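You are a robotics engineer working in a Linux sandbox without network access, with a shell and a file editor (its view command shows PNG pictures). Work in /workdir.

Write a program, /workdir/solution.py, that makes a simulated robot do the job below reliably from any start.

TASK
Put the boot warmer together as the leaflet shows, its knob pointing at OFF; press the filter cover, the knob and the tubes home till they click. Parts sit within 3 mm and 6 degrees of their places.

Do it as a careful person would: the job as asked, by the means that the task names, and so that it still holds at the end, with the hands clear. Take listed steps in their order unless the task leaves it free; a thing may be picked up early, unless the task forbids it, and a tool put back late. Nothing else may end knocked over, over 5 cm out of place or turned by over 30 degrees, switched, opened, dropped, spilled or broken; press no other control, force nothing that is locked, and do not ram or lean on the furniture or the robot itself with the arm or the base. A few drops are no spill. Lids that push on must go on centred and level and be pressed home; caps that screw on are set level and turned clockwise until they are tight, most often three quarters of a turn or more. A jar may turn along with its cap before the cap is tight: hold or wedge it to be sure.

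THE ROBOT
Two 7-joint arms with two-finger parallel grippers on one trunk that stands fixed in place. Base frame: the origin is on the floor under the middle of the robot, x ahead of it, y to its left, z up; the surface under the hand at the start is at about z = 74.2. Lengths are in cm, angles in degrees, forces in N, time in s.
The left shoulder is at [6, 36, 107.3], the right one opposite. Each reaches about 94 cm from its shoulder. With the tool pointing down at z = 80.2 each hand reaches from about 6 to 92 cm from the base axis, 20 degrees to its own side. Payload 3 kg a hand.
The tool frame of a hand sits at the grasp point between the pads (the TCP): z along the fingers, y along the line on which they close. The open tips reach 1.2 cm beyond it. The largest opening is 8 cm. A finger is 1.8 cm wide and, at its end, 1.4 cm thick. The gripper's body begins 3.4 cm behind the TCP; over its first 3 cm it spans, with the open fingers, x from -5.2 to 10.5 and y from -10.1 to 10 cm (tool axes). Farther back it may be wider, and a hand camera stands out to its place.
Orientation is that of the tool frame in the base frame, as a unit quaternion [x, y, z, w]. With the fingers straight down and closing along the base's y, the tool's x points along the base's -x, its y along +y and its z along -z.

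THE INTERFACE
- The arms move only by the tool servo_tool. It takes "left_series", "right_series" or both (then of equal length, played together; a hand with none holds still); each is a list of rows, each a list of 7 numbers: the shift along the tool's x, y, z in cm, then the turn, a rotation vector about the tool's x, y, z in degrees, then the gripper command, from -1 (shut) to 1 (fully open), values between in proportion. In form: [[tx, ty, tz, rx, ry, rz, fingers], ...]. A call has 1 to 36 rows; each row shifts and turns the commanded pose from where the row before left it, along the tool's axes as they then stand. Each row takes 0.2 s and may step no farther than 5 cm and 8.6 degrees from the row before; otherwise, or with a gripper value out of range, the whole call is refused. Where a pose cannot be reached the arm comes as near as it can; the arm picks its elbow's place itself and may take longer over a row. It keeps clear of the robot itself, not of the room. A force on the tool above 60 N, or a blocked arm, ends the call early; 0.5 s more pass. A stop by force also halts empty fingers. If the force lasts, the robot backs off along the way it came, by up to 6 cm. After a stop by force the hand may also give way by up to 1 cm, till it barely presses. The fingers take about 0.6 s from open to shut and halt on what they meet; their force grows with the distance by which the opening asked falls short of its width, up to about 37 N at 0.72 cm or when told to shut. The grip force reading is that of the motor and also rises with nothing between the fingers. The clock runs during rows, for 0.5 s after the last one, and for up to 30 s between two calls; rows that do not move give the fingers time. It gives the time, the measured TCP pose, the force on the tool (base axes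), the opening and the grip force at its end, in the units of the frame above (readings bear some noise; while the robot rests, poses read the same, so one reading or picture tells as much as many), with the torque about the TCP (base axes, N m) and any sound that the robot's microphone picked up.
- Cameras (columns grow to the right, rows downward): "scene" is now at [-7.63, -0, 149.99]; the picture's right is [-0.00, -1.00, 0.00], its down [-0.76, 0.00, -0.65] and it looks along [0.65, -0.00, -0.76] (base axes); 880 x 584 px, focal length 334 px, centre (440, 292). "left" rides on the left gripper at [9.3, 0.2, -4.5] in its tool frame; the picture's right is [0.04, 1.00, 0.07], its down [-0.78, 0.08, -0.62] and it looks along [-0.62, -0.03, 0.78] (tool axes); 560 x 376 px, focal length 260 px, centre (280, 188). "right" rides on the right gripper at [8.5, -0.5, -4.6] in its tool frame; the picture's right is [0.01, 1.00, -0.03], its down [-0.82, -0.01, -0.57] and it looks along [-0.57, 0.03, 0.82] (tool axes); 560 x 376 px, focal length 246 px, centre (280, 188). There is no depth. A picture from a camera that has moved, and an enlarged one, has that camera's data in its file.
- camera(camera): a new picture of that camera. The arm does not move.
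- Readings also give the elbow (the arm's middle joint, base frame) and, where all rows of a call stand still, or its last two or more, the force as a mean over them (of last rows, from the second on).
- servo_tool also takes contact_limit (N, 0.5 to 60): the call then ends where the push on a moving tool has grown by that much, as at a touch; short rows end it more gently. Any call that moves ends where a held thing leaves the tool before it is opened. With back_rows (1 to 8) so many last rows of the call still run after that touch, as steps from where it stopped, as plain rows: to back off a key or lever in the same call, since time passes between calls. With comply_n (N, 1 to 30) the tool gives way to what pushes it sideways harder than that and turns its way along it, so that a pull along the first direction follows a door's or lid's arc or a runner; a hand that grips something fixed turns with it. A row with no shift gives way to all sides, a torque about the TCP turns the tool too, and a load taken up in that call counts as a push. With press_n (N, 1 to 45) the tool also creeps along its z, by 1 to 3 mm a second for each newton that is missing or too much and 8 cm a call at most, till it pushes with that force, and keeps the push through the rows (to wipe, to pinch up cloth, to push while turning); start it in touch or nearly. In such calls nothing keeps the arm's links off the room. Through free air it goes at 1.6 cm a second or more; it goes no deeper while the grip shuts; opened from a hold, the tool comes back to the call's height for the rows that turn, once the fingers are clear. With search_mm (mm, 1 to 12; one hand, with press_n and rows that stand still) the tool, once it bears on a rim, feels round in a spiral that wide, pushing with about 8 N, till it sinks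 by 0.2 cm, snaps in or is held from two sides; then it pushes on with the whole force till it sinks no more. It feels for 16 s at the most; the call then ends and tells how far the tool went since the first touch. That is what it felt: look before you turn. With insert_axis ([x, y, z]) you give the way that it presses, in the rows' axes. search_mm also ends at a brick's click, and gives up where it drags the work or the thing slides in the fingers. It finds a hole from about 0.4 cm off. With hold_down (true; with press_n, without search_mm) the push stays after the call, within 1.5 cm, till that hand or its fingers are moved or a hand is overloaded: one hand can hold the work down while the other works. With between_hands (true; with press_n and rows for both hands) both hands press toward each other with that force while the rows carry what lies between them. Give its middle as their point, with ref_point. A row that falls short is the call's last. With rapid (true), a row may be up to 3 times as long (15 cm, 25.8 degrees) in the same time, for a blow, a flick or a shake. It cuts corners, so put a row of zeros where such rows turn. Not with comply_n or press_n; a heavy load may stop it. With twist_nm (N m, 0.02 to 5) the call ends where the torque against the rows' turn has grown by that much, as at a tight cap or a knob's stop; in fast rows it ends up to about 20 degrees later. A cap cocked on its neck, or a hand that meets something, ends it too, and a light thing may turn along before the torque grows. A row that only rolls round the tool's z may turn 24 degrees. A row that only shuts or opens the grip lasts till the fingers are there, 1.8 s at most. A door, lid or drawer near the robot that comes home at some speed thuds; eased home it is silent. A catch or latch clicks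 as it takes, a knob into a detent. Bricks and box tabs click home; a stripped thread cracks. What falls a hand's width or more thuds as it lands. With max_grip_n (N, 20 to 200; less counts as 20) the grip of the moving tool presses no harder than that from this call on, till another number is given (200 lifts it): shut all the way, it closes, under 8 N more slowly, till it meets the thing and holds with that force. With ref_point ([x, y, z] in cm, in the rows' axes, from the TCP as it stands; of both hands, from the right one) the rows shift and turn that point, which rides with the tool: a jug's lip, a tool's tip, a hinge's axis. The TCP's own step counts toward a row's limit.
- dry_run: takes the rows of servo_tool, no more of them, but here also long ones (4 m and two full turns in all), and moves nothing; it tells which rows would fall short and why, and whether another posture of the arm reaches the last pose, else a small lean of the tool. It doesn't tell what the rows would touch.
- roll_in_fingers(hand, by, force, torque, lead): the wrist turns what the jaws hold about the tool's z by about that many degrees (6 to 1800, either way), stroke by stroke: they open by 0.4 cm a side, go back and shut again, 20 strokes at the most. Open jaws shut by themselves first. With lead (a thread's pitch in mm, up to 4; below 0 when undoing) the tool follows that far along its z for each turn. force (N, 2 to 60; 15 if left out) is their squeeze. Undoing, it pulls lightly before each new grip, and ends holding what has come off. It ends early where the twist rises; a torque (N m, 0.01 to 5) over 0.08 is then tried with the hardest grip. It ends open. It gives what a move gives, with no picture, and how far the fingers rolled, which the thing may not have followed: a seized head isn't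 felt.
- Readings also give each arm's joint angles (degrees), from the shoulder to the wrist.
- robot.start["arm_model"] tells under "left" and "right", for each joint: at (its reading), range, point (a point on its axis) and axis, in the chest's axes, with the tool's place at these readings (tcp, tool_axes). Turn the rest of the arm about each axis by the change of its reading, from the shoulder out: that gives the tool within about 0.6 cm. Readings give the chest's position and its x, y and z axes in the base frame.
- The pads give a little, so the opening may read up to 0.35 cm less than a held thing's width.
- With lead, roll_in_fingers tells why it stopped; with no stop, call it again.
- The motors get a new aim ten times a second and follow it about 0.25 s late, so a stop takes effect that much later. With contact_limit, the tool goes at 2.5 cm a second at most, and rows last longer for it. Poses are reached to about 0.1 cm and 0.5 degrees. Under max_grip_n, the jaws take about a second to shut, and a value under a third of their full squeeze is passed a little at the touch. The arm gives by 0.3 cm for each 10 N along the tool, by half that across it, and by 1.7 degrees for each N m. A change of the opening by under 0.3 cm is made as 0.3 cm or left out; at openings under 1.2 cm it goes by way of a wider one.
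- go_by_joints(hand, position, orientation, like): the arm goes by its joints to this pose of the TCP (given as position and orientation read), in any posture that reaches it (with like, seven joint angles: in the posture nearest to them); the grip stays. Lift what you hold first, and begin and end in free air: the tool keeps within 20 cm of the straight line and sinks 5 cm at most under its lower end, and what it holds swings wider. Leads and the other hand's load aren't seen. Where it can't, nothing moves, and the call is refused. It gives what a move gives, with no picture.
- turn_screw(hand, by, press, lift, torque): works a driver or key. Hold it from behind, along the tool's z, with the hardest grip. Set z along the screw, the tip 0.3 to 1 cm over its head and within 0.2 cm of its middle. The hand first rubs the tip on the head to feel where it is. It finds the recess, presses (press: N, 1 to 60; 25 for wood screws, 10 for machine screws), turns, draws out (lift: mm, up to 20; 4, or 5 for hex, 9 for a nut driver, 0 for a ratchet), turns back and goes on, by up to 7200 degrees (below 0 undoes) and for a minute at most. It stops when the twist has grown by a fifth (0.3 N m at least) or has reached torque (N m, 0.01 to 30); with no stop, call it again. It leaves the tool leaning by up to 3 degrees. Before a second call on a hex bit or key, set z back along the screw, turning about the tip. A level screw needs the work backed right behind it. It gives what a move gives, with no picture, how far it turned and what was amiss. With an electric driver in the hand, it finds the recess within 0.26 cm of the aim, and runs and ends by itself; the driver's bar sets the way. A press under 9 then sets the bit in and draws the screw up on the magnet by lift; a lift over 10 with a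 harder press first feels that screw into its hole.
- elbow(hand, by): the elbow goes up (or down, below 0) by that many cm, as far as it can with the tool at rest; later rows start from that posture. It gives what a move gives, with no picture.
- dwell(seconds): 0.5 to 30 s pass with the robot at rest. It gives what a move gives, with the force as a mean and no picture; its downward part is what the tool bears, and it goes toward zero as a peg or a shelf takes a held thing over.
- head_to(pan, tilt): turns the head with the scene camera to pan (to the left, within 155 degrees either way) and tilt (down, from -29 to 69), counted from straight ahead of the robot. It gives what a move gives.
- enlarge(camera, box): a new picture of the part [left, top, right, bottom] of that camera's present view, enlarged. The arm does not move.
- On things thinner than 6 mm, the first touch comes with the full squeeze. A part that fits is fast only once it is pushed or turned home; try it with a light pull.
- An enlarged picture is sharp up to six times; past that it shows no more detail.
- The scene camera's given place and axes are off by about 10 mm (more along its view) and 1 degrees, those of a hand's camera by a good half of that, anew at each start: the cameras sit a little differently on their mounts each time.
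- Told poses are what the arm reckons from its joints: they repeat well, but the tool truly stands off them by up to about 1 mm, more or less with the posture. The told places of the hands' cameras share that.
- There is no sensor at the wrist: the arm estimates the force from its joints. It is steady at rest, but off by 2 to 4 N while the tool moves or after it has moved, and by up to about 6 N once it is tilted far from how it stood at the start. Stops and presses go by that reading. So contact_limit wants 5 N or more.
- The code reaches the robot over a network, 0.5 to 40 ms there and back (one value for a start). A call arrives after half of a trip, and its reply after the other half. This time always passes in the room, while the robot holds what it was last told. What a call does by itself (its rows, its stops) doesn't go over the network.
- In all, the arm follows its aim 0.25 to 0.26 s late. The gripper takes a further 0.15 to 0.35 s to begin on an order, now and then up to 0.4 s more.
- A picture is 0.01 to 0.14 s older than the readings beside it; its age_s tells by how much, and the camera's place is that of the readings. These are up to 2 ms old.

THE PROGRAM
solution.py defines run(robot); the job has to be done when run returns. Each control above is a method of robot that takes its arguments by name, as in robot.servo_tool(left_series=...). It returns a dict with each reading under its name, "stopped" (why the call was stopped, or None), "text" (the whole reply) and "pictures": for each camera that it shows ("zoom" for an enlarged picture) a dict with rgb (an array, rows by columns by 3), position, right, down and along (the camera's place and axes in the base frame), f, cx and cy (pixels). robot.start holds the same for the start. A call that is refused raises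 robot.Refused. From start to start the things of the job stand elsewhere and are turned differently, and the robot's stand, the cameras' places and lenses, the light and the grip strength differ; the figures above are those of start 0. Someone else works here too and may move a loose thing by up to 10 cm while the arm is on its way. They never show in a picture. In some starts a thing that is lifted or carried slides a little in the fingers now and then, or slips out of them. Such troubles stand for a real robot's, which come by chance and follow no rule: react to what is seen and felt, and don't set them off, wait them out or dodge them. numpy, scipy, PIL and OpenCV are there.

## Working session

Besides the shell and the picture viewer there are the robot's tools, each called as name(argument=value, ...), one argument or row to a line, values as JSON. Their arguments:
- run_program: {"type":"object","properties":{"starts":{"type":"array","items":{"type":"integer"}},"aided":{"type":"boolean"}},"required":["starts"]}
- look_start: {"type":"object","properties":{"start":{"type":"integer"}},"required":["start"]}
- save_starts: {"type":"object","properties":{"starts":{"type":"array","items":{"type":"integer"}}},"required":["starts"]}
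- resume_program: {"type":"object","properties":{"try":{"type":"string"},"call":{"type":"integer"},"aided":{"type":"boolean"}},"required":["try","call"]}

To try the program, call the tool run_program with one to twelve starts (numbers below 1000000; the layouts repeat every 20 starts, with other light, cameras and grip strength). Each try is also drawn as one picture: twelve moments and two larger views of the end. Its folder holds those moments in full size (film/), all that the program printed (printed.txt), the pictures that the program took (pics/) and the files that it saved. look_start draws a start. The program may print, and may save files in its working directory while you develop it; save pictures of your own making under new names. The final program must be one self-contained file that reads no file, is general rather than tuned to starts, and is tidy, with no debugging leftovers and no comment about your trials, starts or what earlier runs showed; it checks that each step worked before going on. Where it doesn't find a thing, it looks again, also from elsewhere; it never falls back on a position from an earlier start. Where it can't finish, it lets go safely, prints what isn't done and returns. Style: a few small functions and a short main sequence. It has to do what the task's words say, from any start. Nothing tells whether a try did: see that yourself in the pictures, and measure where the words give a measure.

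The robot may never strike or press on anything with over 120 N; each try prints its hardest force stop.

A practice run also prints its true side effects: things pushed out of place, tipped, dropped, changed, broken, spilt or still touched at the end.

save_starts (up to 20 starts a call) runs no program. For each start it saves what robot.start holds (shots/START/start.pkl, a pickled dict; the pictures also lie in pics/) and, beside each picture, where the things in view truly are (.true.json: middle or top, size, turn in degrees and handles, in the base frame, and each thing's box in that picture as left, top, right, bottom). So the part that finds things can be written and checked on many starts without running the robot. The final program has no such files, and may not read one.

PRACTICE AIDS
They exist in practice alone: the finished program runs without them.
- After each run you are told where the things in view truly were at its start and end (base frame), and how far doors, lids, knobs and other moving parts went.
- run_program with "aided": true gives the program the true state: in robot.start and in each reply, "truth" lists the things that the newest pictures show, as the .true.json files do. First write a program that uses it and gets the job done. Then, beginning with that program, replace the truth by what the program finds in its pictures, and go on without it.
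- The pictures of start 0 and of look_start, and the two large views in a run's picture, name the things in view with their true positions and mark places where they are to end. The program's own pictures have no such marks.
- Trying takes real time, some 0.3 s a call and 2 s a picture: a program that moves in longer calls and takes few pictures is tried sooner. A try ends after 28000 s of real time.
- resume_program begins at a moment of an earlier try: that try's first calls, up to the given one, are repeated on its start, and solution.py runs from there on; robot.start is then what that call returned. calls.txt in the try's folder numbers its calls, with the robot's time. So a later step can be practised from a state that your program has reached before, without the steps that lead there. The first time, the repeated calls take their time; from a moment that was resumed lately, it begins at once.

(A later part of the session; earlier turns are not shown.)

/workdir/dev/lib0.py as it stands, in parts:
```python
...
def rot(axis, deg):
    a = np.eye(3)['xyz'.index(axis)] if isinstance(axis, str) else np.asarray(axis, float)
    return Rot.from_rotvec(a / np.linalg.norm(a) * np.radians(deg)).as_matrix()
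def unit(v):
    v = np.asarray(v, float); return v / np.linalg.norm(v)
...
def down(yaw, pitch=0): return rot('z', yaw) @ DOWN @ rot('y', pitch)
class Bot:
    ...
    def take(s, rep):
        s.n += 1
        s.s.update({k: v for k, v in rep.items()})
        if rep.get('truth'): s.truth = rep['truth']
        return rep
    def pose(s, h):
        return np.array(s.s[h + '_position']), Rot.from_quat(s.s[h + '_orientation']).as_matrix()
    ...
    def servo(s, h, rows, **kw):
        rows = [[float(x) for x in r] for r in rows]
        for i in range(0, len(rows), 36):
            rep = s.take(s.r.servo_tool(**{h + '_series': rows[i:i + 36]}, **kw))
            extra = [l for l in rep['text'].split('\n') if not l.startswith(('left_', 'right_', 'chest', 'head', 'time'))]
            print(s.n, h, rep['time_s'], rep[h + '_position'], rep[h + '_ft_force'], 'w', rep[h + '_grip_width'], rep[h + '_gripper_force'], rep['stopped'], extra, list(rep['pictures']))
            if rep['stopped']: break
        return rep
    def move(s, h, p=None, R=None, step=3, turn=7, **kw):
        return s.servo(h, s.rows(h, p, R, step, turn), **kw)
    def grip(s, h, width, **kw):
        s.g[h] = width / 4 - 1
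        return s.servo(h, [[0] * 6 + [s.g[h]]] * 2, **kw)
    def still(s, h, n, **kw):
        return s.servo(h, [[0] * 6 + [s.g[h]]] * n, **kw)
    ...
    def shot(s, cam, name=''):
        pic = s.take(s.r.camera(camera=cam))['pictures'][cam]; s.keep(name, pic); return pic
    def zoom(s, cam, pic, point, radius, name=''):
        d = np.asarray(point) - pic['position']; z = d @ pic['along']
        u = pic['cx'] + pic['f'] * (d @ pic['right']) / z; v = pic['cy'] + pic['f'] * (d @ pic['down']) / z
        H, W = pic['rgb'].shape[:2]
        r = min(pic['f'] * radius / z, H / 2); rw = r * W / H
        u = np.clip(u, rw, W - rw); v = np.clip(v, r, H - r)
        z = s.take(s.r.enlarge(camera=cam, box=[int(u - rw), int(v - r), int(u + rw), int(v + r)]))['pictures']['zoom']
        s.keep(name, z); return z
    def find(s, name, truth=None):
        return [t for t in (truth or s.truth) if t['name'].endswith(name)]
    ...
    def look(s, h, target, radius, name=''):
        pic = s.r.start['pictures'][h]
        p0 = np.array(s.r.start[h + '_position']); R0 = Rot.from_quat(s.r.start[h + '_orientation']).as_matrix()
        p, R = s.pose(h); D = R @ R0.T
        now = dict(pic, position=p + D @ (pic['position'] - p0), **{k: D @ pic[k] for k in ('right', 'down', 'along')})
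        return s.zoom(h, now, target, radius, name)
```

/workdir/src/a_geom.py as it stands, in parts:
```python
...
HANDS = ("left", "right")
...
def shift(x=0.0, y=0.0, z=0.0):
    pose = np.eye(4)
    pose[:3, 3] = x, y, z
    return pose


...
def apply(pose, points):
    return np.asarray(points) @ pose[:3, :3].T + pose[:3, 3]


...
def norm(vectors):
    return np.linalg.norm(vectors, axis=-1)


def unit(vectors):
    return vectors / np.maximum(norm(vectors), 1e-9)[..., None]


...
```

View /workdir/pics/a.png

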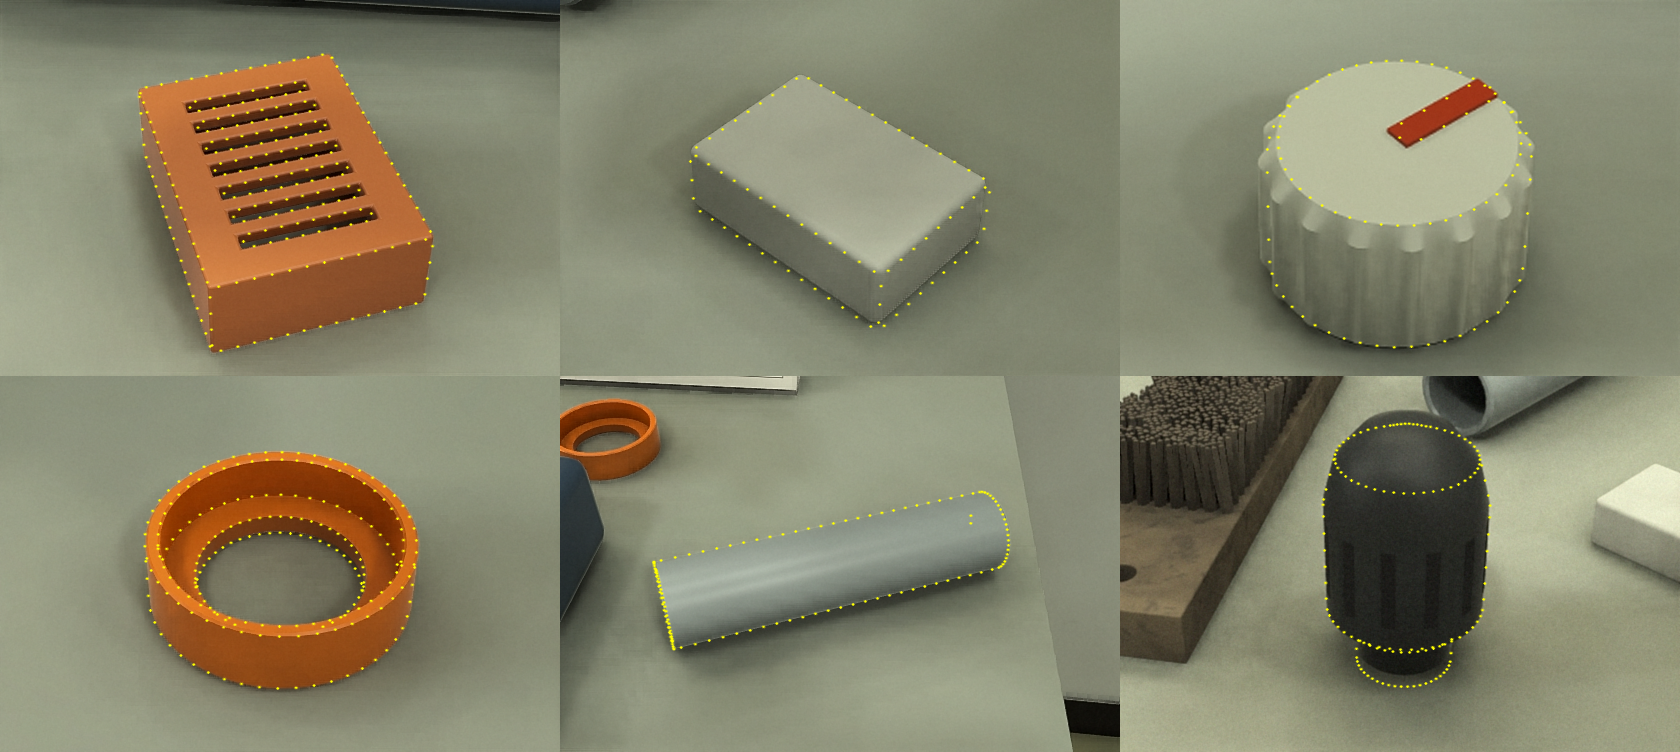

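```bash
cd /workdir; python3 - <<'EOF'
t=open('dev/lib0.py').read()
t=t.replace("not l.startswith(('left_', 'right_', 'chest', 'head', 'time'))","not l.startswith(('left_', 'right_', 'chest', 'head', 'time')) and 'joints allow' not in l").replace(", list(rep['pictures']))",")")
t+='''
    def tell(s, *names):
        for t in s.truth:
            if t['name'].endswith(names): print('   ', t['name'], t['centre'], t['yaw'], t['tilt'], t['foot_top_z'])
'''
open('dev/lib0.py','w').write(t)
EOF
cat > dev/e3.py <<'EOF'
S = 21.9 / 19; Z = 73.3; YAW = -92.6; UP = np.array([0, 0, 1.])
def on_base(x, y, z): return np.array([66.39, -16.56, Z]) + S * rot('z', YAW) @ [x, y, z]
def wrap(a, p=360): return (a + p / 2) % p - p / 2
def pick(b, h, p, R, width, **kw):
    b.g[h] = min(1, (width + 2) / 4 - 1)
    b.move(h, p + 14 * UP, R); b.move(h, p, R, step=2)
    b.grip(h, 0, **kw); b.move(h, p + 14 * UP, R); b.shot(h, 'held'); b.look(h, p + 13.5 * UP, 3.5, 'heldz')
def run(robot):
    b = Bot(robot); T = b.truth
    b.move('left', [40, 50, 115])
    h = 'right'
    t = b.find('filter', T)[0]
    pick(b, h, np.r_[t['centre'][:2], Z + 2.05], down(wrap(t['yaw'], 180)), 3.6, max_grip_n=20)
    R = down(YAW + 180); p = on_base(-3.926, -3.288, 4.5) + 2.05 * UP
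    b.move(h, p + 8 * UP, R); b.move(h, p + 1.5 * UP, R); b.shot(h, 'felt_over'); b.tell('filter')
    b.move(h, p - 0.2 * UP, R, step=0.3, contact_limit=6); b.shot(h, 'felt_in'); b.tell('filter')
    b.grip(h, 4.4); b.move(h, p + 10 * UP, R); b.shot(h, 'felt_done'); b.tell('filter', 'base')
    for name, w, z, at, yaw in [('cover', 5.2, 1.7, (-3.926, -3.288), 180), ('knob', 2.9, 1.6, (4.326, -3.437), 0)]:
        t = b.find(name, T)[0]
        y0 = wrap(t['yaw'], 180)
        pick(b, h, np.r_[t['centre'][:2], Z + z], down(y0), w, max_grip_n=200)
        R = down(YAW + 180); p = on_base(*at, 4.5) + z * UP
        b.move(h, p + 8 * UP, R); b.move(h, p + 2.3 * UP, R); b.shot(h, name + '_over'); b.tell(name)
        b.move(h, p - 0.2 * UP, R, step=0.3, contact_limit=6); b.shot(h, name + '_touch'); b.tell(name)
        for f in (10, 20, 30):
            r = b.still(h, 8, press_n=f)
        print(r['text'])
        b.shot(h, name + '_in'); b.tell(name)
        b.grip(h, w + .8); b.move(h, p + 4 * UP, R); b.grip(h, 1.3 if name == 'knob' else 2.4)
        b.move(h, p, R, step=0.4, contact_limit=6)
        b.still(h, 12, press_n=45)
        b.move(h, p + 10 * UP, R); b.shot(h, name + '_done'); b.tell(name, 'base', 'filter')
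EOF
cat dev/lib0.py dev/e3.py > solution.py
```

```text
(no output)
```

run_program(
  starts=[3],
  aided=true,
)

```text
start 3: the program ran to its end; ended at 85 s after 59 calls; force stops 0; side effects: none; picture: runs/005_start3/film.png
truly, at the start (base frame, cm): boot warmer base middle [66.4, -16.6, 77.0], turned -93.0 degrees; felt filter middle [63.1, 7.5, 74.2], turned -130.0 degrees; drip cup middle [48.5, -38.6, 74.1], turned 119.0 degrees; nozzle middle [57.3, 16.5, 76.9], turned -128.0 degrees; drip cup middle [80.8, -25.4, 74.1], turned 111.0 degrees; nozzle middle [81.0, -12.4, 76.9], turned 53.0 degrees; filter cover middle [50.1, -16.1, 74.4], turned -161.0 degrees; timer knob middle [51.8, -5.9, 74.2], turned 132.0 degrees; air tube middle [77.1, 11.1, 75.1], turned 54.0 degrees; air tube middle [70.3, -38.9, 75.1], turned 21.0 degrees; worn sole brush middle [67.5, 23.9, 75.4], turned -96.0 degrees
truly, at the end (base frame, cm): boot warmer base middle [66.4, -16.6, 77.0], turned -93.0 degrees; felt filter middle [62.8, -11.9, 79.4], turned -92.0 degrees; drip cup middle [48.5, -38.6, 74.1], turned 119.0 degrees; nozzle middle [57.4, 16.7, 76.9], turned -128.0 degrees; drip cup middle [80.8, -25.4, 74.1], turned 111.0 degrees; nozzle middle [81.0, -12.4, 76.9], turned 53.0 degrees; filter cover middle [62.9, -11.9, 79.6], turned -93.0 degrees; timer knob middle [62.2, -21.3, 79.4], turned -92.0 degrees; air tube middle [77.1, 11.1, 75.1], turned 54.0 degrees; air tube middle [70.3, -38.9, 75.1], turned 21.0 degrees; leaflet middle [97.6, -14.9, 86.6], turned -91.0 degrees; thumb nut middle [55.8, 44.7, 76.7], turned -98.0 degrees
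9 (right hand): the force on the tool changed by as much as was asked; the commanded pose now lies on the row's line, as far along as the tool got ["stopped in row 9 (right hand): the force on the tool changed by as much as was asked; the commanded pose now lies on the row's line, as far along as the tool got"]
    timer knob [62.2, -21.4, 79.5] -93.0 0 [78.6, 80.4]
49 right 70.9 [62.27, -21.3, 80.16] [-2.8, 2.5, 10.0] w 2.79 38.2 None []
50 right 73.0 [62.28, -21.29, 80.15] [-6.5, 1.3, 19.1] w 2.79 38.6 None []
51 right 75.1 [62.28, -21.28, 80.14] [-11.0, 0.1, 30.0] w 2.79 37.9 None []
time_s: 75.1
left_position: [39.83, 49.91, 115.0]
left_orientation: [0.0, 1.0, 0.0, 0.001]
left_ft_force: [1.2, -0.3, -0.2]
left_mean force: [1.22, -0.2, -0.13]
left_torque: [-0.28, 0.11, -0.17]
left_grip_width: 7.99
left_gripper_force: 0.0
left_joint angles: [3.7, -37.8, -20.9, 140.0, -13.0, 76.2, -9.9]
left_elbow: [-7.09, 39.81, 137.02]
right_position: [62.28, -21.28, 80.14]
right_orientation: [-0.692, 0.722, -0.001, -0.001]
right_ft_force: [-11.0, 0.1, 30.0]
right_mean force: [-10.73, 0.19, 29.26]
right_torque: [-0.34, 0.08, -0.02]
right_grip_width: 2.79
right_gripper_force: 37.9
right_joint angles: [-1.2, 32.2, 15.1, 119.0, -16.1, 30.8, -61.9]
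right_elbow: [29.6, -34.3, 129.8]
right joints allow a turn about the tool's z of: [230.0, -170.0]
chest position: [-0.08, 0.04, 107.3]
chest axes: [[1.0, 0.0, 0.0009], [0.0, 1.0, -0.0002], [-0.0009, 0.0002, 1.0]]
head pan, tilt: [-11.0, 46.6]
    timer knob [62.2, -21.3, 79.5] -92.0 0 [78.6, 80.4]
53 right 77.3 [62.27, -21.3, 80.17] [-1.7, 1.9, -2.3] w 3.68 0.1 None []
54 right 78.2 [62.14, -21.39, 82.59] [-1.1, 1.4, -0.7] w 3.68 0.0 None []
55 right 79.4 [62.13, -21.4, 82.59] [-1.2, 1.5, -0.4] w 1.27 0.0 None []
56 right 80.8 [62.16, -21.37, 81.64] [0.5, 0.2, -0.4] w 1.27 0.0 stopped in row 5 (right hand): the force on the tool changed by as much as was asked; the commanded pose now lies on the row's line, as far along as the tool got ["stopped in row 5 (right hand): the force on the tool changed by as much as was asked; the commanded pose now lies on the row's line, as far along as the tool got"]
57 right 83.8 [62.15, -21.35, 81.5] [-17.8, -6.0, 45.7] w 1.27 0.6 None ['heard: snap']
58 right 84.9 [62.18, -21.46, 87.97] [-2.4, 2.5, -2.1] w 1.27 0.1 None []
    boot warmer base [66.4, -16.6, 77.0] -93.0 0 [73.3, 80.7]
    felt filter [62.8, -11.9, 79.4] -92.0 0 [78.5, 80.3]
    timer knob [62.2, -21.3, 79.4] -92.0 0 [78.5, 80.3]
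```

```bash
cd /workdir; cat runs/005_start3/printed.txt | grep -v -E '^(left_|right_|chest|head)'
```

```text
1 left 4.1 [39.94, 49.92, 114.98] [-1.2, -1.0, -1.0] w 7.99 0.0 None []
2 right 7.7 [63.09, 7.45, 89.43] [-1.8, -0.3, 0.4] w 5.6 0.1 None []
3 right 9.8 [63.15, 7.58, 75.39] [-0.8, 1.6, 1.1] w 5.6 0.1 None []
4 right 11.9 [63.14, 7.58, 75.36] [-0.4, 1.7, -0.3] w 3.3 19.3 None []
5 right 13.5 [63.0, 7.45, 89.32] [-1.0, 0.4, -2.0] w 3.3 19.8 None []
8 right 15.4 [62.82, -11.79, 88.59] [-0.6, 0.9, -0.5] w 3.3 19.4 None []
9 right 16.6 [62.82, -11.94, 82.0] [-2.1, 0.9, -0.2] w 3.3 19.6 None []
    felt filter [62.8, -12.1, 81.4] -93.0 2 [80.2, 82.5]
11 right 18.3 [62.82, -11.93, 80.49] [-1.6, 0.3, 2.8] w 3.3 19.7 None []
    felt filter [62.8, -12.0, 79.9] -93.0 2 [78.7, 81.0]
13 right 19.9 [62.82, -11.93, 80.49] [-0.8, 1.3, -1.8] w 4.4 0.1 None []
14 right 21.2 [62.89, -11.89, 90.37] [-3.1, -0.7, -2.2] w 4.4 0.0 None []
    boot warmer base [66.4, -16.6, 77.0] -93.0 0 [73.3, 80.7]
    felt filter [62.8, -11.9, 79.4] -92.0 0 [78.5, 80.3]
16 right 23.8 [50.12, -16.11, 88.97] [1.2, -0.5, 1.1] w 7.2 0.1 None []
17 right 25.7 [50.02, -16.06, 74.91] [-0.9, 2.1, -0.2] w 7.2 0.2 None []
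18 right 27.6 [50.01, -16.07, 74.92] [-0.9, 2.1, -0.3] w 5.18 38.2 None []
19 right 29.1 [50.09, -16.2, 89.0] [-1.0, 0.8, -2.1] w 5.18 37.9 None []
22 right 31.7 [62.8, -11.76, 88.28] [-1.1, 0.1, -0.8] w 5.18 38.1 None []
23 right 32.6 [62.78, -11.95, 82.5] [-1.7, 0.2, -1.5] w 5.18 38.1 None []
    filter cover [62.8, -11.9, 82.0] -92.0 0 [80.9, 83.2]
25 right 34.9 [62.81, -11.84, 80.74] [-1.9, -0.2, 0.5] w 5.18 37.9 stopped in row 9 (right hand): the force on the tool changed by as much as was asked; the commanded pose now lies on the row's line, as far along as the tool got ["stopped in row 9 (right hand): the force on the tool changed by as much as was asked; the commanded pose now lies on the row's line, as far along as the tool got"]
    filter cover [62.8, -11.8, 80.2] -92.0 0 [79.1, 81.4]
27 right 37.0 [62.89, -11.86, 80.25] [-2.9, -2.2, 9.5] w 5.18 38.0 None []
28 right 39.2 [62.91, -11.85, 80.24] [-6.8, -4.1, 20.1] w 5.18 37.8 None []
29 right 41.3 [62.91, -11.85, 80.22] [-10.4, -4.0, 30.3] w 5.18 38.4 None []
time_s: 41.3
right joints allow a turn about the tool's z of: [220.0, -180.0]
    filter cover [62.9, -11.8, 79.7] -93.0 0 [78.6, 80.9]
31 right 43.5 [62.9, -11.88, 80.25] [0.2, 0.6, -2.0] w 5.98 0.0 None []
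32 right 44.5 [62.74, -11.88, 82.66] [-0.2, -0.5, -0.2] w 5.98 0.0 None []
33 right 45.8 [62.73, -11.88, 82.66] [-0.7, -1.7, -1.0] w 2.38 0.0 None []
34 right 47.0 [62.77, -11.86, 82.16] [-0.8, 0.5, 0.5] w 2.38 0.0 stopped in row 3 (right hand): the force on the tool changed by as much as was asked; the commanded pose now lies on the row's line, as far along as the tool got ["stopped in row 3 (right hand): the force on the tool changed by as much as was asked; the commanded pose now lies on the row's line, as far along as the tool got"]
35 right 49.9 [62.75, -11.87, 81.98] [-17.5, -8.5, 45.4] w 2.37 0.1 None ['heard: snap']
36 right 51.1 [62.82, -11.85, 88.13] [-1.6, 0.1, -1.2] w 2.38 0.1 None []
    boot warmer base [66.4, -16.5, 77.0] -93.0 0 [73.3, 80.7]
    felt filter [62.8, -11.9, 79.4] -92.0 0 [78.5, 80.3]
    filter cover [62.9, -11.9, 79.6] -93.0 0 [78.5, 80.8]
38 right 55.6 [51.81, -5.99, 88.97] [-1.9, 0.5, -1.3] w 4.89 0.0 None []
39 right 57.8 [51.79, -5.86, 74.86] [-2.6, 0.8, 0.7] w 4.89 0.1 None []
40 right 59.1 [51.78, -5.85, 74.84] [-2.1, 0.2, 1.3] w 2.79 37.6 None []
41 right 60.6 [51.79, -5.84, 88.96] [-0.6, 0.6, -1.2] w 2.79 38.1 None []
44 right 65.2 [62.17, -21.42, 88.04] [-0.3, 0.8, -0.8] w 2.79 37.6 None []
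45 right 66.1 [62.23, -21.38, 82.36] [-0.2, 2.3, -1.4] w 2.79 37.8 None []
    timer knob [62.2, -21.4, 81.7] -93.0 0 [80.8, 82.6]
47 right 68.7 [62.25, -21.32, 80.18] [-1.1, 2.1, -1.4] w 2.79 37.6 stopped in row 9 (right hand): the force on the tool changed by as much as was asked; the commanded pose now lies on the row's line, as far along as the tool got ["stopped in row 9 (right hand): the force on the tool changed by as much as was asked; the commanded pose now lies on the row's line, as far along as the tool got"]
    timer knob [62.2, -21.4, 79.5] -93.0 0 [78.6, 80.4]
49 right 70.9 [62.27, -21.3, 80.16] [-2.8, 2.5, 10.0] w 2.79 38.2 None []
50 right 73.0 [62.28, -21.29, 80.15] [-6.5, 1.3, 19.1] w 2.79 38.6 None []
51 right 75.1 [62.28, -21.28, 80.14] [-11.0, 0.1, 30.0] w 2.79 37.9 None []
time_s: 75.1
right joints allow a turn about the tool's z of: [230.0, -170.0]
    timer knob [62.2, -21.3, 79.5] -92.0 0 [78.6, 80.4]
53 right 77.3 [62.27, -21.3, 80.17] [-1.7, 1.9, -2.3] w 3.68 0.1 None []
54 right 78.2 [62.14, -21.39, 82.59] [-1.1, 1.4, -0.7] w 3.68 0.0 None []
55 right 79.4 [62.13, -21.4, 82.59] [-1.2, 1.5, -0.4] w 1.27 0.0 None []
56 right 80.8 [62.16, -21.37, 81.64] [0.5, 0.2, -0.4] w 1.27 0.0 stopped in row 5 (right hand): the force on the tool changed by as much as was asked; the commanded pose now lies on the row's line, as far along as the tool got ["stopped in row 5 (right hand): the force on the tool changed by as much as was asked; the commanded pose now lies on the row's line, as far along as the tool got"]
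57 right 83.8 [62.15, -21.35, 81.5] [-17.8, -6.0, 45.7] w 1.27 0.6 None ['heard: snap']
58 right 84.9 [62.18, -21.46, 87.97] [-2.4, 2.5, -2.1] w 1.27 0.1 None []
    boot warmer base [66.4, -16.6, 77.0] -93.0 0 [73.3, 80.7]
    felt filter [62.8, -11.9, 79.4] -92.0 0 [78.5, 80.3]
    timer knob [62.2, -21.3, 79.4] -92.0 0 [78.5, 80.3]
```

```bash
cd /workdir; sed -n 1,7p dev/e3.py > dev/e4.py; cat >> dev/e4.py <<'EOF'
def run(robot):
    b = Bot(robot); h = 'right'
    robot.start['pictures'][h] = b.shot(h); sc = b.shot('scene'); T = b.truth
    side = lambda n: (b.zoom('scene', sc, on_base(5.38, 3.14, 12), 13, 'S' + n), b.tell('tube', 'base', 'cup', 'nozzle'))
    d = rot('z', 111) @ [1, 0, 0]
    p = np.array([70.3, -38.9, Z + 1.8]) - d * 5.3
    b.move(h, [62, -30, 100])
    pick(b, h, p, down(-69, 45), 3.6); b.tell('tube')
    b.move(h, [62, -35, 105])
    R = down(20, -45); p = on_base(5.38, 3.14, 4.5) + 12.8 * UP
    b.move(h, p + 10 * UP, R); b.move(h, p + 3 * UP, R); b.move(h, p + 2.7 * UP, R); b.shot(h, 'tube_over'); print(p); side('over')
    b.move(h, p - 0.2 * UP, R, step=0.3, contact_limit=6); b.shot(h, 'tube_touch')
    ax = [float(a) for a in b.pose(h)[1].T @ -UP]
    b.still(h, 8, press_n=15, insert_axis=ax, search_mm=4)
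    b.still(h, 12, press_n=45, insert_axis=ax, comply_n=5); side('pressed')
    b.grip(h, 5); b.move(h, p + 10 * UP, R); b.move(h, p + 8 * UP, down(0)); b.grip(h, 2.0)
    b.move(h, p + 4.5 * UP, down(0)); b.shot(h, 'tube_top')
    b.move(h, p + 2 * UP, down(0), step=0.4, contact_limit=6)
    b.still(h, 12, press_n=45); side('pressed2')
    b.move(h, p + 12 * UP, down(0))
    t = b.find('cup', T)[0]
    b.move(h, [50, -35, 100])
    pick(b, h, np.r_[t['centre'][:2], Z + 1.9], down(0), 5.8, max_grip_n=20)
    top = on_base(5.38, 3.14, 17.5); R = down(0)
    b.move(h, [50, -35, 102]); b.move(h, top + 6 * UP, R); b.move(h, top + 2.5 * UP, R); b.shot(h, 'cup_over')
    b.move(h, top - 3.1 * UP, R, step=0.4, contact_limit=6); b.shot(h, 'cup_on'); side('cup')
    b.grip(h, 7); b.still(h, 5); b.move(h, top + 10 * UP, R); b.shot(h, 'cup_done'); side('cup2')
    t = b.find('nozzle', T)[0]
    b.move(h, [55, 10, 104])
    pick(b, h, np.r_[t['centre'][:2], Z + 4.5], down(0), 4.4, max_grip_n=200)
    b.move(h, [55, 10, 104]); b.move(h, top + 10 * UP, R); b.move(h, top + 5.2 * UP, R); b.shot(h, 'noz_over')
    b.zoom('scene', sc, top + 3 * UP, 7, 'Snoz')
    b.move(h, top + 2.5 * UP, R, step=0.3, contact_limit=6)
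    b.still(h, 8, press_n=15, search_mm=4); b.still(h, 8, press_n=30)
    b.grip(h, 6); b.move(h, top + 14 * UP, R); b.shot(h, 'noz_done'); side('noz2')
EOF
sed -i "s/rep\['stopped'\], extra)/[e[:200] for e in extra])/" dev/lib0.py
cat dev/lib0.py dev/e4.py > solution.py
```

```text
(no output)
```

resume_program(
  try="005_start3",
  call=58,
  aided=true,
)

```text
start 3: the program ran to its end; ended at 207 s after 68 calls; force stops 0; side effects: none; picture: runs/006_start3/film.png
truly, at the start (base frame, cm): boot warmer base middle [66.4, -16.6, 77.0], turned -93.0 degrees; felt filter middle [63.1, 7.5, 74.2], turned -130.0 degrees; drip cup middle [48.5, -38.6, 74.1], turned 119.0 degrees; nozzle middle [57.3, 16.5, 76.9], turned -128.0 degrees; drip cup middle [80.8, -25.4, 74.1], turned 111.0 degrees; nozzle middle [81.0, -12.4, 76.9], turned 53.0 degrees; filter cover middle [50.1, -16.1, 74.4], turned -161.0 degrees; timer knob middle [51.8, -5.9, 74.2], turned 132.0 degrees; air tube middle [77.1, 11.1, 75.1], turned 54.0 degrees; air tube middle [70.3, -38.9, 75.1], turned 21.0 degrees; worn sole brush middle [67.5, 23.9, 75.4], turned -96.0 degrees
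truly, at the end (base frame, cm): boot warmer base middle [66.6, -16.6, 77.0], turned -93.0 degrees; felt filter middle [63.1, -12.0, 79.4], turned -92.0 degrees; drip cup middle [69.9, -23.0, 81.5], turned 115.0 degrees; nozzle middle [57.6, 16.5, 76.9], turned -123.0 degrees; drip cup middle [80.8, -25.4, 74.1], turned 111.0 degrees; nozzle middle [81.0, -12.4, 76.9], turned 53.0 degrees; filter cover middle [63.0, -12.0, 79.6], turned -93.0 degrees; timer knob middle [62.4, -21.4, 79.4], turned -92.0 degrees; air tube middle [77.1, 11.1, 75.1], turned 54.0 degrees; air tube middle [69.9, -23.0, 86.0], turned -160.0 degrees; leaflet middle [97.6, -14.9, 86.6], turned -91.0 degrees; thumb nut middle [55.8, 44.7, 76.7], turned -98.0 degrees
.5 []
42 right 159.2 [69.71, -22.92, 90.41] [-0.6, 0.8, 0.4] w 5.71 18.6 []
    boot warmer base [66.4, -16.6, 77.0] -93.0 0 [73.3, 80.7]
    drip cup [69.7, -23.0, 89.3] 119.0 1 [88.5, 90.2]
    nozzle [57.4, 16.7, 76.9] -128.0 0 [73.3, 80.5]
    drip cup [80.8, -25.4, 74.1] 111.0 0 [73.3, 75.0]
    nozzle [81.0, -12.4, 76.9] 53.0 0 [73.3, 80.5]
    air tube [77.1, 11.1, 75.1] 54.0 90 [73.3, 76.9]
    air tube [69.7, -22.9, 86.0] -159.0 180 [78.5, 93.5]
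45 right 160.6 [69.72, -22.92, 90.41] [-0.4, 0.7, 0.6] w 7.01 0.0 []
46 right 162.2 [69.72, -22.92, 90.41] [-0.6, 0.8, 0.6] w 7.01 0.0 []
47 right 163.7 [69.69, -22.96, 103.47] [0.4, 2.7, -1.0] w 7.01 0.0 []
    boot warmer base [66.4, -16.6, 77.0] -93.0 0 [73.3, 80.7]
    drip cup [69.7, -22.9, 81.5] 117.0 0 [80.7, 82.4]
    nozzle [57.4, 16.7, 76.9] -128.0 0 [73.3, 80.5]
    drip cup [80.8, -25.4, 74.1] 111.0 0 [73.3, 75.0]
    nozzle [81.0, -12.4, 76.9] 53.0 0 [73.3, 80.5]
    air tube [77.1, 11.1, 75.1] 54.0 90 [73.3, 76.9]
    air tube [69.7, -22.9, 86.0] -159.0 180 [78.5, 93.5]
50 right 166.9 [55.11, 10.06, 104.05] [-0.6, 0.5, -0.9] w 7.01 0.0 []
51 right 168.4 [57.45, 16.76, 91.86] [-0.7, 1.8, -0.7] w 6.51 0.2 []
52 right 170.6 [57.35, 16.64, 77.78] [0.7, 0.1, 0.1] w 6.51 0.0 []
53 right 172.8 [57.33, 16.63, 77.76] [0.0, 0.5, -1.7] w 4.33 38.1 []
54 right 174.1 [57.39, 16.67, 87.87] [-2.2, 0.9, 0.0] w 0.0 26.8 ['stopped in row 4 (right hand): the held thing left the tool; the commanded pose is now the measured one']
57 right 175.9 [54.97, 9.99, 103.92] [0.1, 1.9, -0.5] w 0.0 26.8 []
58 right 179.1 [69.68, -22.84, 103.54] [-1.5, 2.5, 0.5] w 0.0 27.1 []
59 right 180.0 [69.7, -22.96, 98.75] [-1.9, 1.2, 0.2] w 0.0 26.6 []
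62 right 182.6 [69.74, -22.94, 95.92] [-2.1, 0.1, -1.5] w 0.0 27.0 []
63 right 200.3 [69.3, -22.92, 94.66] [-5.6, 3.0, 10.1] w 0.0 26.6 ['the right tool went since the first touch: [-0.46, 0.0, 0.01]']
64 right 202.4 [69.33, -22.92, 94.64] [-12.8, 2.5, 28.6] w 0.0 26.5 []
65 right 205.5 [69.45, -23.0, 94.67] [-0.6, 1.4, -0.3] w 5.96 0.1 []
66 right 207.0 [69.66, -22.92, 105.88] [-1.7, 1.8, -2.2] w 5.96 0.0 []
    boot warmer base [66.6, -16.6, 77.0] -93.0 0 [73.3, 80.7]
    drip cup [69.9, -23.0, 81.5] 115.0 0 [80.7, 82.4]
    nozzle [57.6, 16.5, 76.9] -123.0 0 [73.3, 80.5]
    drip cup [80.8, -25.4, 74.1] 111.0 0 [73.3, 75.0]
    nozzle [81.0, -12.4, 76.9] 53.0 0 [73.3, 80.5]
    air tube [77.1, 11.1, 75.1] 54.0 90 [73.3, 76.9]
    air tube [69.9, -23.0, 86.0] -160.0 180 [78.5, 93.5]
```

```bash
cd /workdir; d=$(ls -d runs/* | tail -1); echo $d; cat $d/printed.txt | grep -v -E '^(left_|right_|chest|head)' | grep -v -E '80.8, -25.4|81.0, -12.4|77.1, 11.1' | cut -c1-260| head -60
```

```text
runs/006_start3
3 right 86.5 [62.08, -29.99, 100.08] [-0.8, 1.2, -1.3] w 7.97 0.1 []
4 right 91.6 [72.21, -43.79, 89.1] [-2.3, 4.4, -2.0] w 5.57 0.1 []
5 right 93.7 [72.24, -43.87, 74.96] [-3.1, -1.0, -1.4] w 5.57 0.0 []
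6 right 95.6 [72.23, -43.89, 75.01] [-2.6, 0.7, -0.9] w 3.58 38.0 []
7 right 97.1 [72.15, -43.74, 89.09] [-3.0, 3.0, -2.5] w 3.58 38.1 []
    air tube [70.2, -38.7, 89.2] 42.0 90 [87.3, 91.0]
10 right 99.1 [62.04, -35.0, 105.0] [-2.4, 1.1, -3.7] w 3.58 38.1 []
11 right 103.3 [69.8, -22.99, 101.36] [-0.9, -1.2, -0.7] w 3.58 37.2 []
12 right 104.5 [69.72, -22.9, 94.36] [-1.3, 1.0, -0.9] w 3.58 37.8 []
13 right 105.2 [69.71, -22.9, 93.99] [-0.4, 1.0, 0.0] w 3.58 38.3 []
[ 69.72423433 -22.91895483  91.28684211]
    boot warmer base [66.4, -16.6, 77.0] -93.0 0 [73.3, 80.7]
    drip cup [48.5, -38.6, 74.1] 119.0 0 [73.3, 75.0]
    nozzle [57.4, 16.7, 76.9] -128.0 0 [73.3, 80.5]
    air tube [69.6, -23.0, 88.6] -160.0 180 [81.1, 96.1]
16 right 108.0 [69.71, -22.88, 91.52] [-1.0, -0.2, 2.7] w 3.58 37.3 ["stopped in row 10 (right hand): the force on the tool changed by as much as was asked; the commanded pose now lies on the row's line, as far along as the tool got"]
18 right 124.9 [69.69, -22.88, 91.47] [-0.4, -0.2, 10.0] w 3.58 37.5 ['the right tool went since the first touch: [-0.02, -0.01, -0.05]']
19 right 127.9 [69.82, -22.83, 91.29] [-3.8, -0.4, 45.8] w 3.58 38.6 ['heard: snap']
    boot warmer base [66.4, -16.6, 77.0] -93.0 0 [73.3, 80.7]
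    drip cup [48.5, -38.6, 74.1] 119.0 0 [73.3, 75.0]
    nozzle [57.4, 16.7, 76.9] -128.0 0 [73.3, 80.5]
    air tube [69.7, -22.9, 86.0] -159.0 180 [78.5, 93.5]
21 right 129.9 [69.79, -22.84, 91.28] [0.8, 0.5, 0.6] w 4.98 0.1 []
22 right 131.2 [69.88, -22.98, 99.14] [0.2, 0.4, 1.7] w 4.98 0.1 []
23 right 133.2 [69.68, -22.87, 99.3] [-2.9, 1.2, -0.4] w 4.98 0.1 []
24 right 134.5 [69.7, -22.88, 99.28] [-2.1, 1.3, 0.8] w 1.97 0.1 []
25 right 135.5 [69.71, -22.9, 95.8] [-1.3, 0.7, 0.0] w 1.97 0.0 []
27 right 137.2 [69.75, -22.92, 94.7] [0.3, 0.4, -0.8] w 1.97 0.0 ["stopped in row 6 (right hand): the force on the tool changed by as much as was asked; the commanded pose now lies on the row's line, as far along as the tool got"]
28 right 140.1 [69.9, -22.91, 94.68] [-14.7, -4.6, 45.5] w 1.97 0.1 []
    boot warmer base [66.4, -16.6, 77.0] -93.0 0 [73.3, 80.8]
    drip cup [48.5, -38.6, 74.1] 119.0 0 [73.3, 75.0]
    nozzle [57.4, 16.7, 76.9] -128.0 0 [73.3, 80.5]
    air tube [69.8, -22.9, 86.0] -159.0 180 [78.5, 93.5]
30 right 141.3 [69.66, -22.9, 100.65] [0.0, 0.8, -1.1] w 1.97 0.0 []
31 right 143.4 [50.02, -35.12, 100.07] [0.2, 0.8, 0.1] w 1.97 0.1 []
32 right 145.2 [48.45, -38.64, 89.23] [-1.0, 2.7, -1.4] w 7.78 0.1 []
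33 right 147.4 [48.57, -38.52, 75.22] [-0.4, 2.6, 1.3] w 7.78 0.3 []
34 right 149.5 [48.58, -38.54, 75.22] [0.3, 2.1, 1.1] w 5.71 18.0 []
35 right 151.0 [48.38, -38.63, 89.23] [-1.3, 0.3, -1.5] w 5.71 19.1 []
38 right 152.6 [49.99, -35.08, 102.06] [-1.9, 0.3, -0.7] w 5.71 19.2 []
39 right 154.8 [69.67, -22.75, 99.46] [0.9, 1.7, -0.5] w 5.71 18.9 []
40 right 155.7 [69.76, -22.96, 95.98] [-0.4, 1.2, -0.8] w 5.71 18.5 []
42 right 159.2 [69.71, -22.92, 90.41] [-0.6, 0.8, 0.4] w 5.71 18.6 []
    boot warmer base [66.4, -16.6, 77.0] -93.0 0 [73.3, 80.7]
    drip cup [69.7, -23.0, 89.3] 119.0 1 [88.5, 90.2]
    nozzle [57.4, 16.7, 76.9] -128.0 0 [73.3, 80.5]
    air tube [69.7, -22.9, 86.0] -159.0 180 [78.5, 93.5]
45 right 160.6 [69.72, -22.92, 90.41] [-0.4, 0.7, 0.6] w 7.01 0.0 []
46 right 162.2 [69.72, -22.92, 90.41] [-0.6, 0.8, 0.6] w 7.01 0.0 []
47 right 163.7 [69.69, -22.96, 103.47] [0.4, 2.7, -1.0] w 7.01 0.0 []
    boot warmer base [66.4, -16.6, 77.0] -93.0 0 [73.3, 80.7]
    drip cup [69.7, -22.9, 81.5] 117.0 0 [80.7, 82.4]
    nozzle [57.4, 16.7, 76.9] -128.0 0 [73.3, 80.5]
    air tube [69.7, -22.9, 86.0] -159.0 180 [78.5, 93.5]
50 right 166.9 [55.11, 10.06, 104.05] [-0.6, 0.5, -0.9] w 7.01 0.0 []
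51 right 168.4 [57.45, 16.76, 91.86] [-0.7, 1.8, -0.7] w 6.51 0.2 []
52 right 170.6 [57.35, 16.64, 77.78] [0.7, 0.1, 0.1] w 6.51 0.0 []
53 right 172.8 [57.33, 16.63, 77.76] [0.0, 0.5, -1.7] w 4.33 38.1 []
54 right 174.1 [57.39, 16.67, 87.87] [-2.2, 0.9, 0.0] w 0.0 26.8 ['stopped in row 4 (right hand): the held thing left the tool; the commanded pose is now the measured one']
57 right 175.9 [54.97, 9.99, 103.92] [0.1, 1.9, -0.5] w 0.0 26.8 []
```

```bash
cd /workdir; cat > src/f_kin.py <<'EOF'
# ---------------------------------------------------------------- arm model

class Kinematics:
    """Forward and inverse kinematics of one arm, for many postures at once."""

    def __init__(self, model, chest):
        self.zero = np.array(model["at"])
        self.low, self.high = np.array(model["range"]).T
        self.points = apply(chest, model["point"])
        self.axes = unit(np.array(model["axis"])) @ chest[:3, :3].T
        self.tool = shift(*model["tcp"])
        self.tool[:3, :3] = Rotation.from_matrix(np.transpose(model["tool_axes"])).as_matrix()
        self.tool = chest @ self.tool
        self.shoulder = self.points[0]

    def forward(self, joints):
        """The tool's pose, and a point on each joint's axis and its direction."""
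        angles = np.radians(joints - self.zero)[..., None, None]
        link = np.broadcast_to(np.eye(4), joints.shape[:-1] + (4, 4))
        points, axes = [], []
        for k, (point, axis) in enumerate(zip(self.points, self.axes)):
            points.append(link[..., :3, :3] @ point + link[..., :3, 3])
            axes.append(link[..., :3, :3] @ axis)
            twist = np.zeros((4, 4))
            twist[:3, :3], twist[:3, 3] = np.cross(np.eye(3), axis), np.cross(point, axis)
            angle = angles[..., k, :, :]
            link = link @ (np.eye(4) + np.sin(angle) * twist + (1 - np.cos(angle)) * (twist @ twist))
        return link @ self.tool, np.stack(points, -2), np.stack(axes, -2)

    def bearing(self, points):
        offset = points - self.shoulder
        return np.degrees(np.arctan2(offset[..., 1], offset[..., 0]))

    def solve(self, goals, near=None):
        """Joint angles for these tool poses, elbow up or near the given ones, and which of them reach."""
        goals = np.array(goals)
        joints = np.zeros((len(goals), 7)) + ([0, 15, 0, 100, 0, 65, 0] if near is None else near)
        if near is None:
            joints[:, 0] = self.bearing(goals[:, :3, 3]) * self.axes[0, 2]
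        middle, spare = (self.low[6] + self.high[6]) / 2, np.array([8, 8, 8, 27, 8, 8, 10])
        freedom = np.array([0.5, 1, 0.3, 1, 1, 1, 2])
        for round_ in range(28):
            tool, points, axes = self.forward(joints)
            twist = Rotation.from_matrix(goals[:, :3, :3] @ tool[:, :3, :3].transpose(0, 2, 1)).as_rotvec()
            error = np.c_[(goals - tool)[:, :3, 3] / 30, twist]
            if norm(error).max() < 2e-4:
                break
            slopes = np.dstack([np.cross(axes, tool[:, None, :3, 3] - points) / 30, axes]) * freedom[:, None]
            effort = np.linalg.solve(slopes.transpose(0, 2, 1) @ slopes + 2e-3 * np.eye(6), error[..., None])
            step = np.degrees(slopes @ effort)[..., 0]
            joints += freedom * step / np.maximum(np.abs(step).max(axis=1, keepdims=True) / 20, 1)
            if near is None and round_ < 12:
                joints[:, 6] = middle + wrap(joints[:, 6] - middle)
                joints[:, :6] = np.clip(joints, self.low + spare, self.high - spare)[:, :6]
            else:
                joints = np.clip(joints, self.low + spare, self.high - spare)
        return joints, norm(error) < 3e-3


EOF
cat > dev/e5.py <<'EOF'
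def run(robot):
    b = Bot(robot); T = b.truth
    chest = shift(*robot.start['chest position']); chest[:3, :3] = np.transpose(robot.start['chest axes'])
    K = {h: Kinematics(robot.start['arm_model'][h], chest) for h in HANDS}
    def go(h, p, R):
        G = shift(*p); G[:3, :3] = R
        q, ok = K[h].solve([G]); t0 = b.s['time_s']; q0 = np.array(b.s[h + '_joint angles'])
        if not ok[0]: print('no ik', h, p); return False
        try: r = b.take(robot.go_by_joints(hand=h, position=[float(a) for a in p], orientation=Rot.from_matrix(R).as_quat().tolist(), like=q[0].tolist()))
        except robot.Refused as e: print('refused', e); return False
        print(h, 'dt', round(r['time_s'] - t0, 1), 'dq', np.round(q[0] - q0), 'err', np.round(np.array(r[h + '_joint angles']) - q[0], 1), np.round(b.pose(h)[0] - p, 2), r['stopped'])
        return True
    go('left', np.array([36, 50, 114.]), down(20)); go('right', np.array([36, -50, 114.]), down(-20))
    sc = b.shot('scene', 'full'); c = np.array(b.find('base', T)[0]['centre'])
    b.zoom('scene', sc, c + [0, 5, 0], 42, 'wide'); b.zoom('scene', sc, c, 14, 'sbase'); b.zoom('scene', sc, c + [26, 0, 10], 22, 'leaf')
    for h in HANDS:
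        pic = robot.start['pictures'][h]
        p0 = np.array(robot.start[h + '_position']); R0 = Rot.from_quat(robot.start[h + '_orientation']).as_matrix()
        cc = R0.T @ (pic['position'] - p0); a = R0.T @ pic['along']; y0 = K[h].bearing(c)
        for yaw, pitch, d in [(0, -25, 48), (-75, 0, 30), (0, 15, 24), (75, 0, 30), (0, -10, 42)]:
            R = down(y0 + yaw, pitch)
            if go(h, c - R @ (cc + a * d), R): b.look(h, c, 12, f'cal_{h}')
        b.shot(h, 'over_' + h)
        go(h, np.array([36, 50 if h == 'left' else -50, 114.]), down(0))
    seen = {}
    for e in b.log:
        for t in e['truth']:
            if t['name'] == 'leaflet': seen[str(t['centre'])] = t
    print([(t['centre'], t['size'], t['yaw']) for t in seen.values()])
EOF
cat src/a_geom.py src/f_kin.py dev/lib0.py dev/e5.py | sed 's/^def unit(v):/def unit0(v):/' > solution.py
```

```text
(no output)
```

run_program(
  starts=[32],
  aided=true,
)

```text
start 32: the program ran to its end; ended at 24 s after 21 calls; force stops 0; side effects: none; picture: runs/007_start32/film.png
truly, at the start (base frame, cm): boot warmer base middle [65.4, 14.9, 77.5], turned -95.0 degrees; felt filter middle [46.0, 35.6, 74.9], turned -101.0 degrees; drip cup middle [63.4, -13.2, 74.8], turned 150.0 degrees; nozzle middle [55.9, 34.9, 77.5], turned -94.0 degrees; drip cup middle [50.6, -9.4, 74.8], turned -80.0 degrees; nozzle middle [63.9, -2.2, 77.5], turned -18.0 degrees; filter cover middle [81.8, -7.7, 75.1], turned 157.0 degrees; timer knob middle [72.0, 33.6, 74.9], turned -173.0 degrees; air tube middle [71.9, 39.6, 75.7], turned -82.0 degrees; air tube middle [83.3, 4.7, 75.7], turned 169.0 degrees; worn sole brush middle [63.4, 50.4, 76.1], turned -87.0 degrees
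truly, at the end (base frame, cm): boot warmer base middle [65.4, 14.9, 77.5], turned -95.0 degrees; felt filter middle [46.0, 35.6, 74.9], turned -101.0 degrees; drip cup middle [63.4, -13.2, 74.8], turned 150.0 degrees; nozzle middle [55.9, 34.9, 77.5], turned -94.0 degrees; drip cup middle [50.6, -9.4, 74.8], turned -80.0 degrees; nozzle middle [63.9, -2.2, 77.5], turned -18.0 degrees; filter cover middle [81.8, -7.7, 75.1], turned 157.0 degrees; timer knob middle [72.0, 33.6, 74.9], turned -173.0 degrees; air tube middle [71.9, 39.6, 75.7], turned -82.0 degrees; air tube middle [83.3, 4.7, 75.7], turned 169.0 degrees; thumb nut middle [46.5, 64.2, 77.4], turned -85.0 degrees; boot scraper middle [56.1, 65.1, 78.7], turned -85.0 degrees
left dt 1.6 dq [-32. -30.  -6.  17.  -1.  13. -17.] err [-0.2  0.   0.1 -0.   0.2 -0.1 -0.3] [-0.02  0.01  0.01] None
right dt 2.1 dq [-43. -30.  -7.  17.  -2.  13. -29.] err [ 0.   0.1 -0.2 -0.1  0.1  0.1 -0.3] [-0.03 -0.04  0.  ] None
no ik left [ 35.76273912  26.91499619 101.54328923]
left dt 2.7 dq [ 37.  60.   0. -37.  -0. -22. -77.] err [-2.4  0.2  2.5 -0.2 -0.8  0.1  0.6] [ 0.07 -0.04 -0.03] None
left dt 2.7 dq [ 10.  11.  -3. -13.   1.  17.  82.] err [ 1.4 -0.2 -1.8  0.4  1.  -0.4 -0.7] [-0.03  0.01  0.01] None
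left dt 2.7 dq [  7. -13.   2.  16.  -1. -18.  84.] err [-0.2  0.   0.1 -0.   0.1 -0.1 -0.2] [ 0.07 -0.02  0.03] None
no ik left [ 46.54488149  22.83523072 104.72917338]
left dt 3.4 dq [ -52.  -57.    0.   34.   -0.   23. -107.] err [ 0.3 -0.1 -0.2  0.1 -0.2 -0.3  0.3] [0.03 0.01 0.01] None
no ik right [ 42.59654607  -5.06942959 103.84849193]
refused it found no way there; nothing moved
no ik right [65.64817358 15.23796459 94.12023276]
right dt 3.2 dq [ 60.  89.   0. -86.  -0.  -3. -75.] err [-1.3  0.4  2.4 -0.8 -2.1  0.6  0.7] [0.01 0.1  0.08] None
right dt 2.6 dq [  6. -44.  -3.  59.   2. -25.  79.] err [ 0.5 -0.1 -0.6  0.1  0.3 -0.1 -0.3] [-0.03 -0.01 -0.  ] None
right dt 2.7 dq [-66. -46.   1.  29.  -0.  27. -25.] err [-0.3 -0.3  0.2  0.3  0.2 -0.3 -0.2] [-0.08  0.   -0.03] None
[([99.0, 12.4, 87.8], [43.7, 20.0, 27.6], -89.0)]
```

```bash
cd /workdir; python3 - <<'EOF'
t=open('src/f_kin.py').read()
t=t.replace('''        self.low, self.high = np.array(model["range"]).T
''','''        self.low, self.high = np.transpose(model["range"]) + [[8, 8, 8, 27, 8, 8, 10], [-8, -8, -8, -8, -8, -8, -10]]
''').replace("middle, spare = (self.low[6] + self.high[6]) / 2, np.array([8, 8, 8, 27, 8, 8, 10])","middle = (self.low[6] + self.high[6]) / 2").replace("self.low + spare, self.high - spare","self.low, self.high")
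open('src/f_kin.py','w').write(t)
EOF
sed -i "s/        print(h, 'dt'.*/        if r['stopped'] or np.abs(np.array(r[h + '_joint angles']) - q[0]).max() > 6: print(h, q[0].round(), r[h + '_joint angles'], r['stopped'])/; s/print('refused', e)/print('refused', e, h, q0.round(), q[0].round())/" dev/e5.py
cat src/a_geom.py src/f_kin.py dev/lib0.py dev/e5.py | sed 's/^def unit(v):/def unit0(v):/' > solution.py
```

```text
(no output)
```

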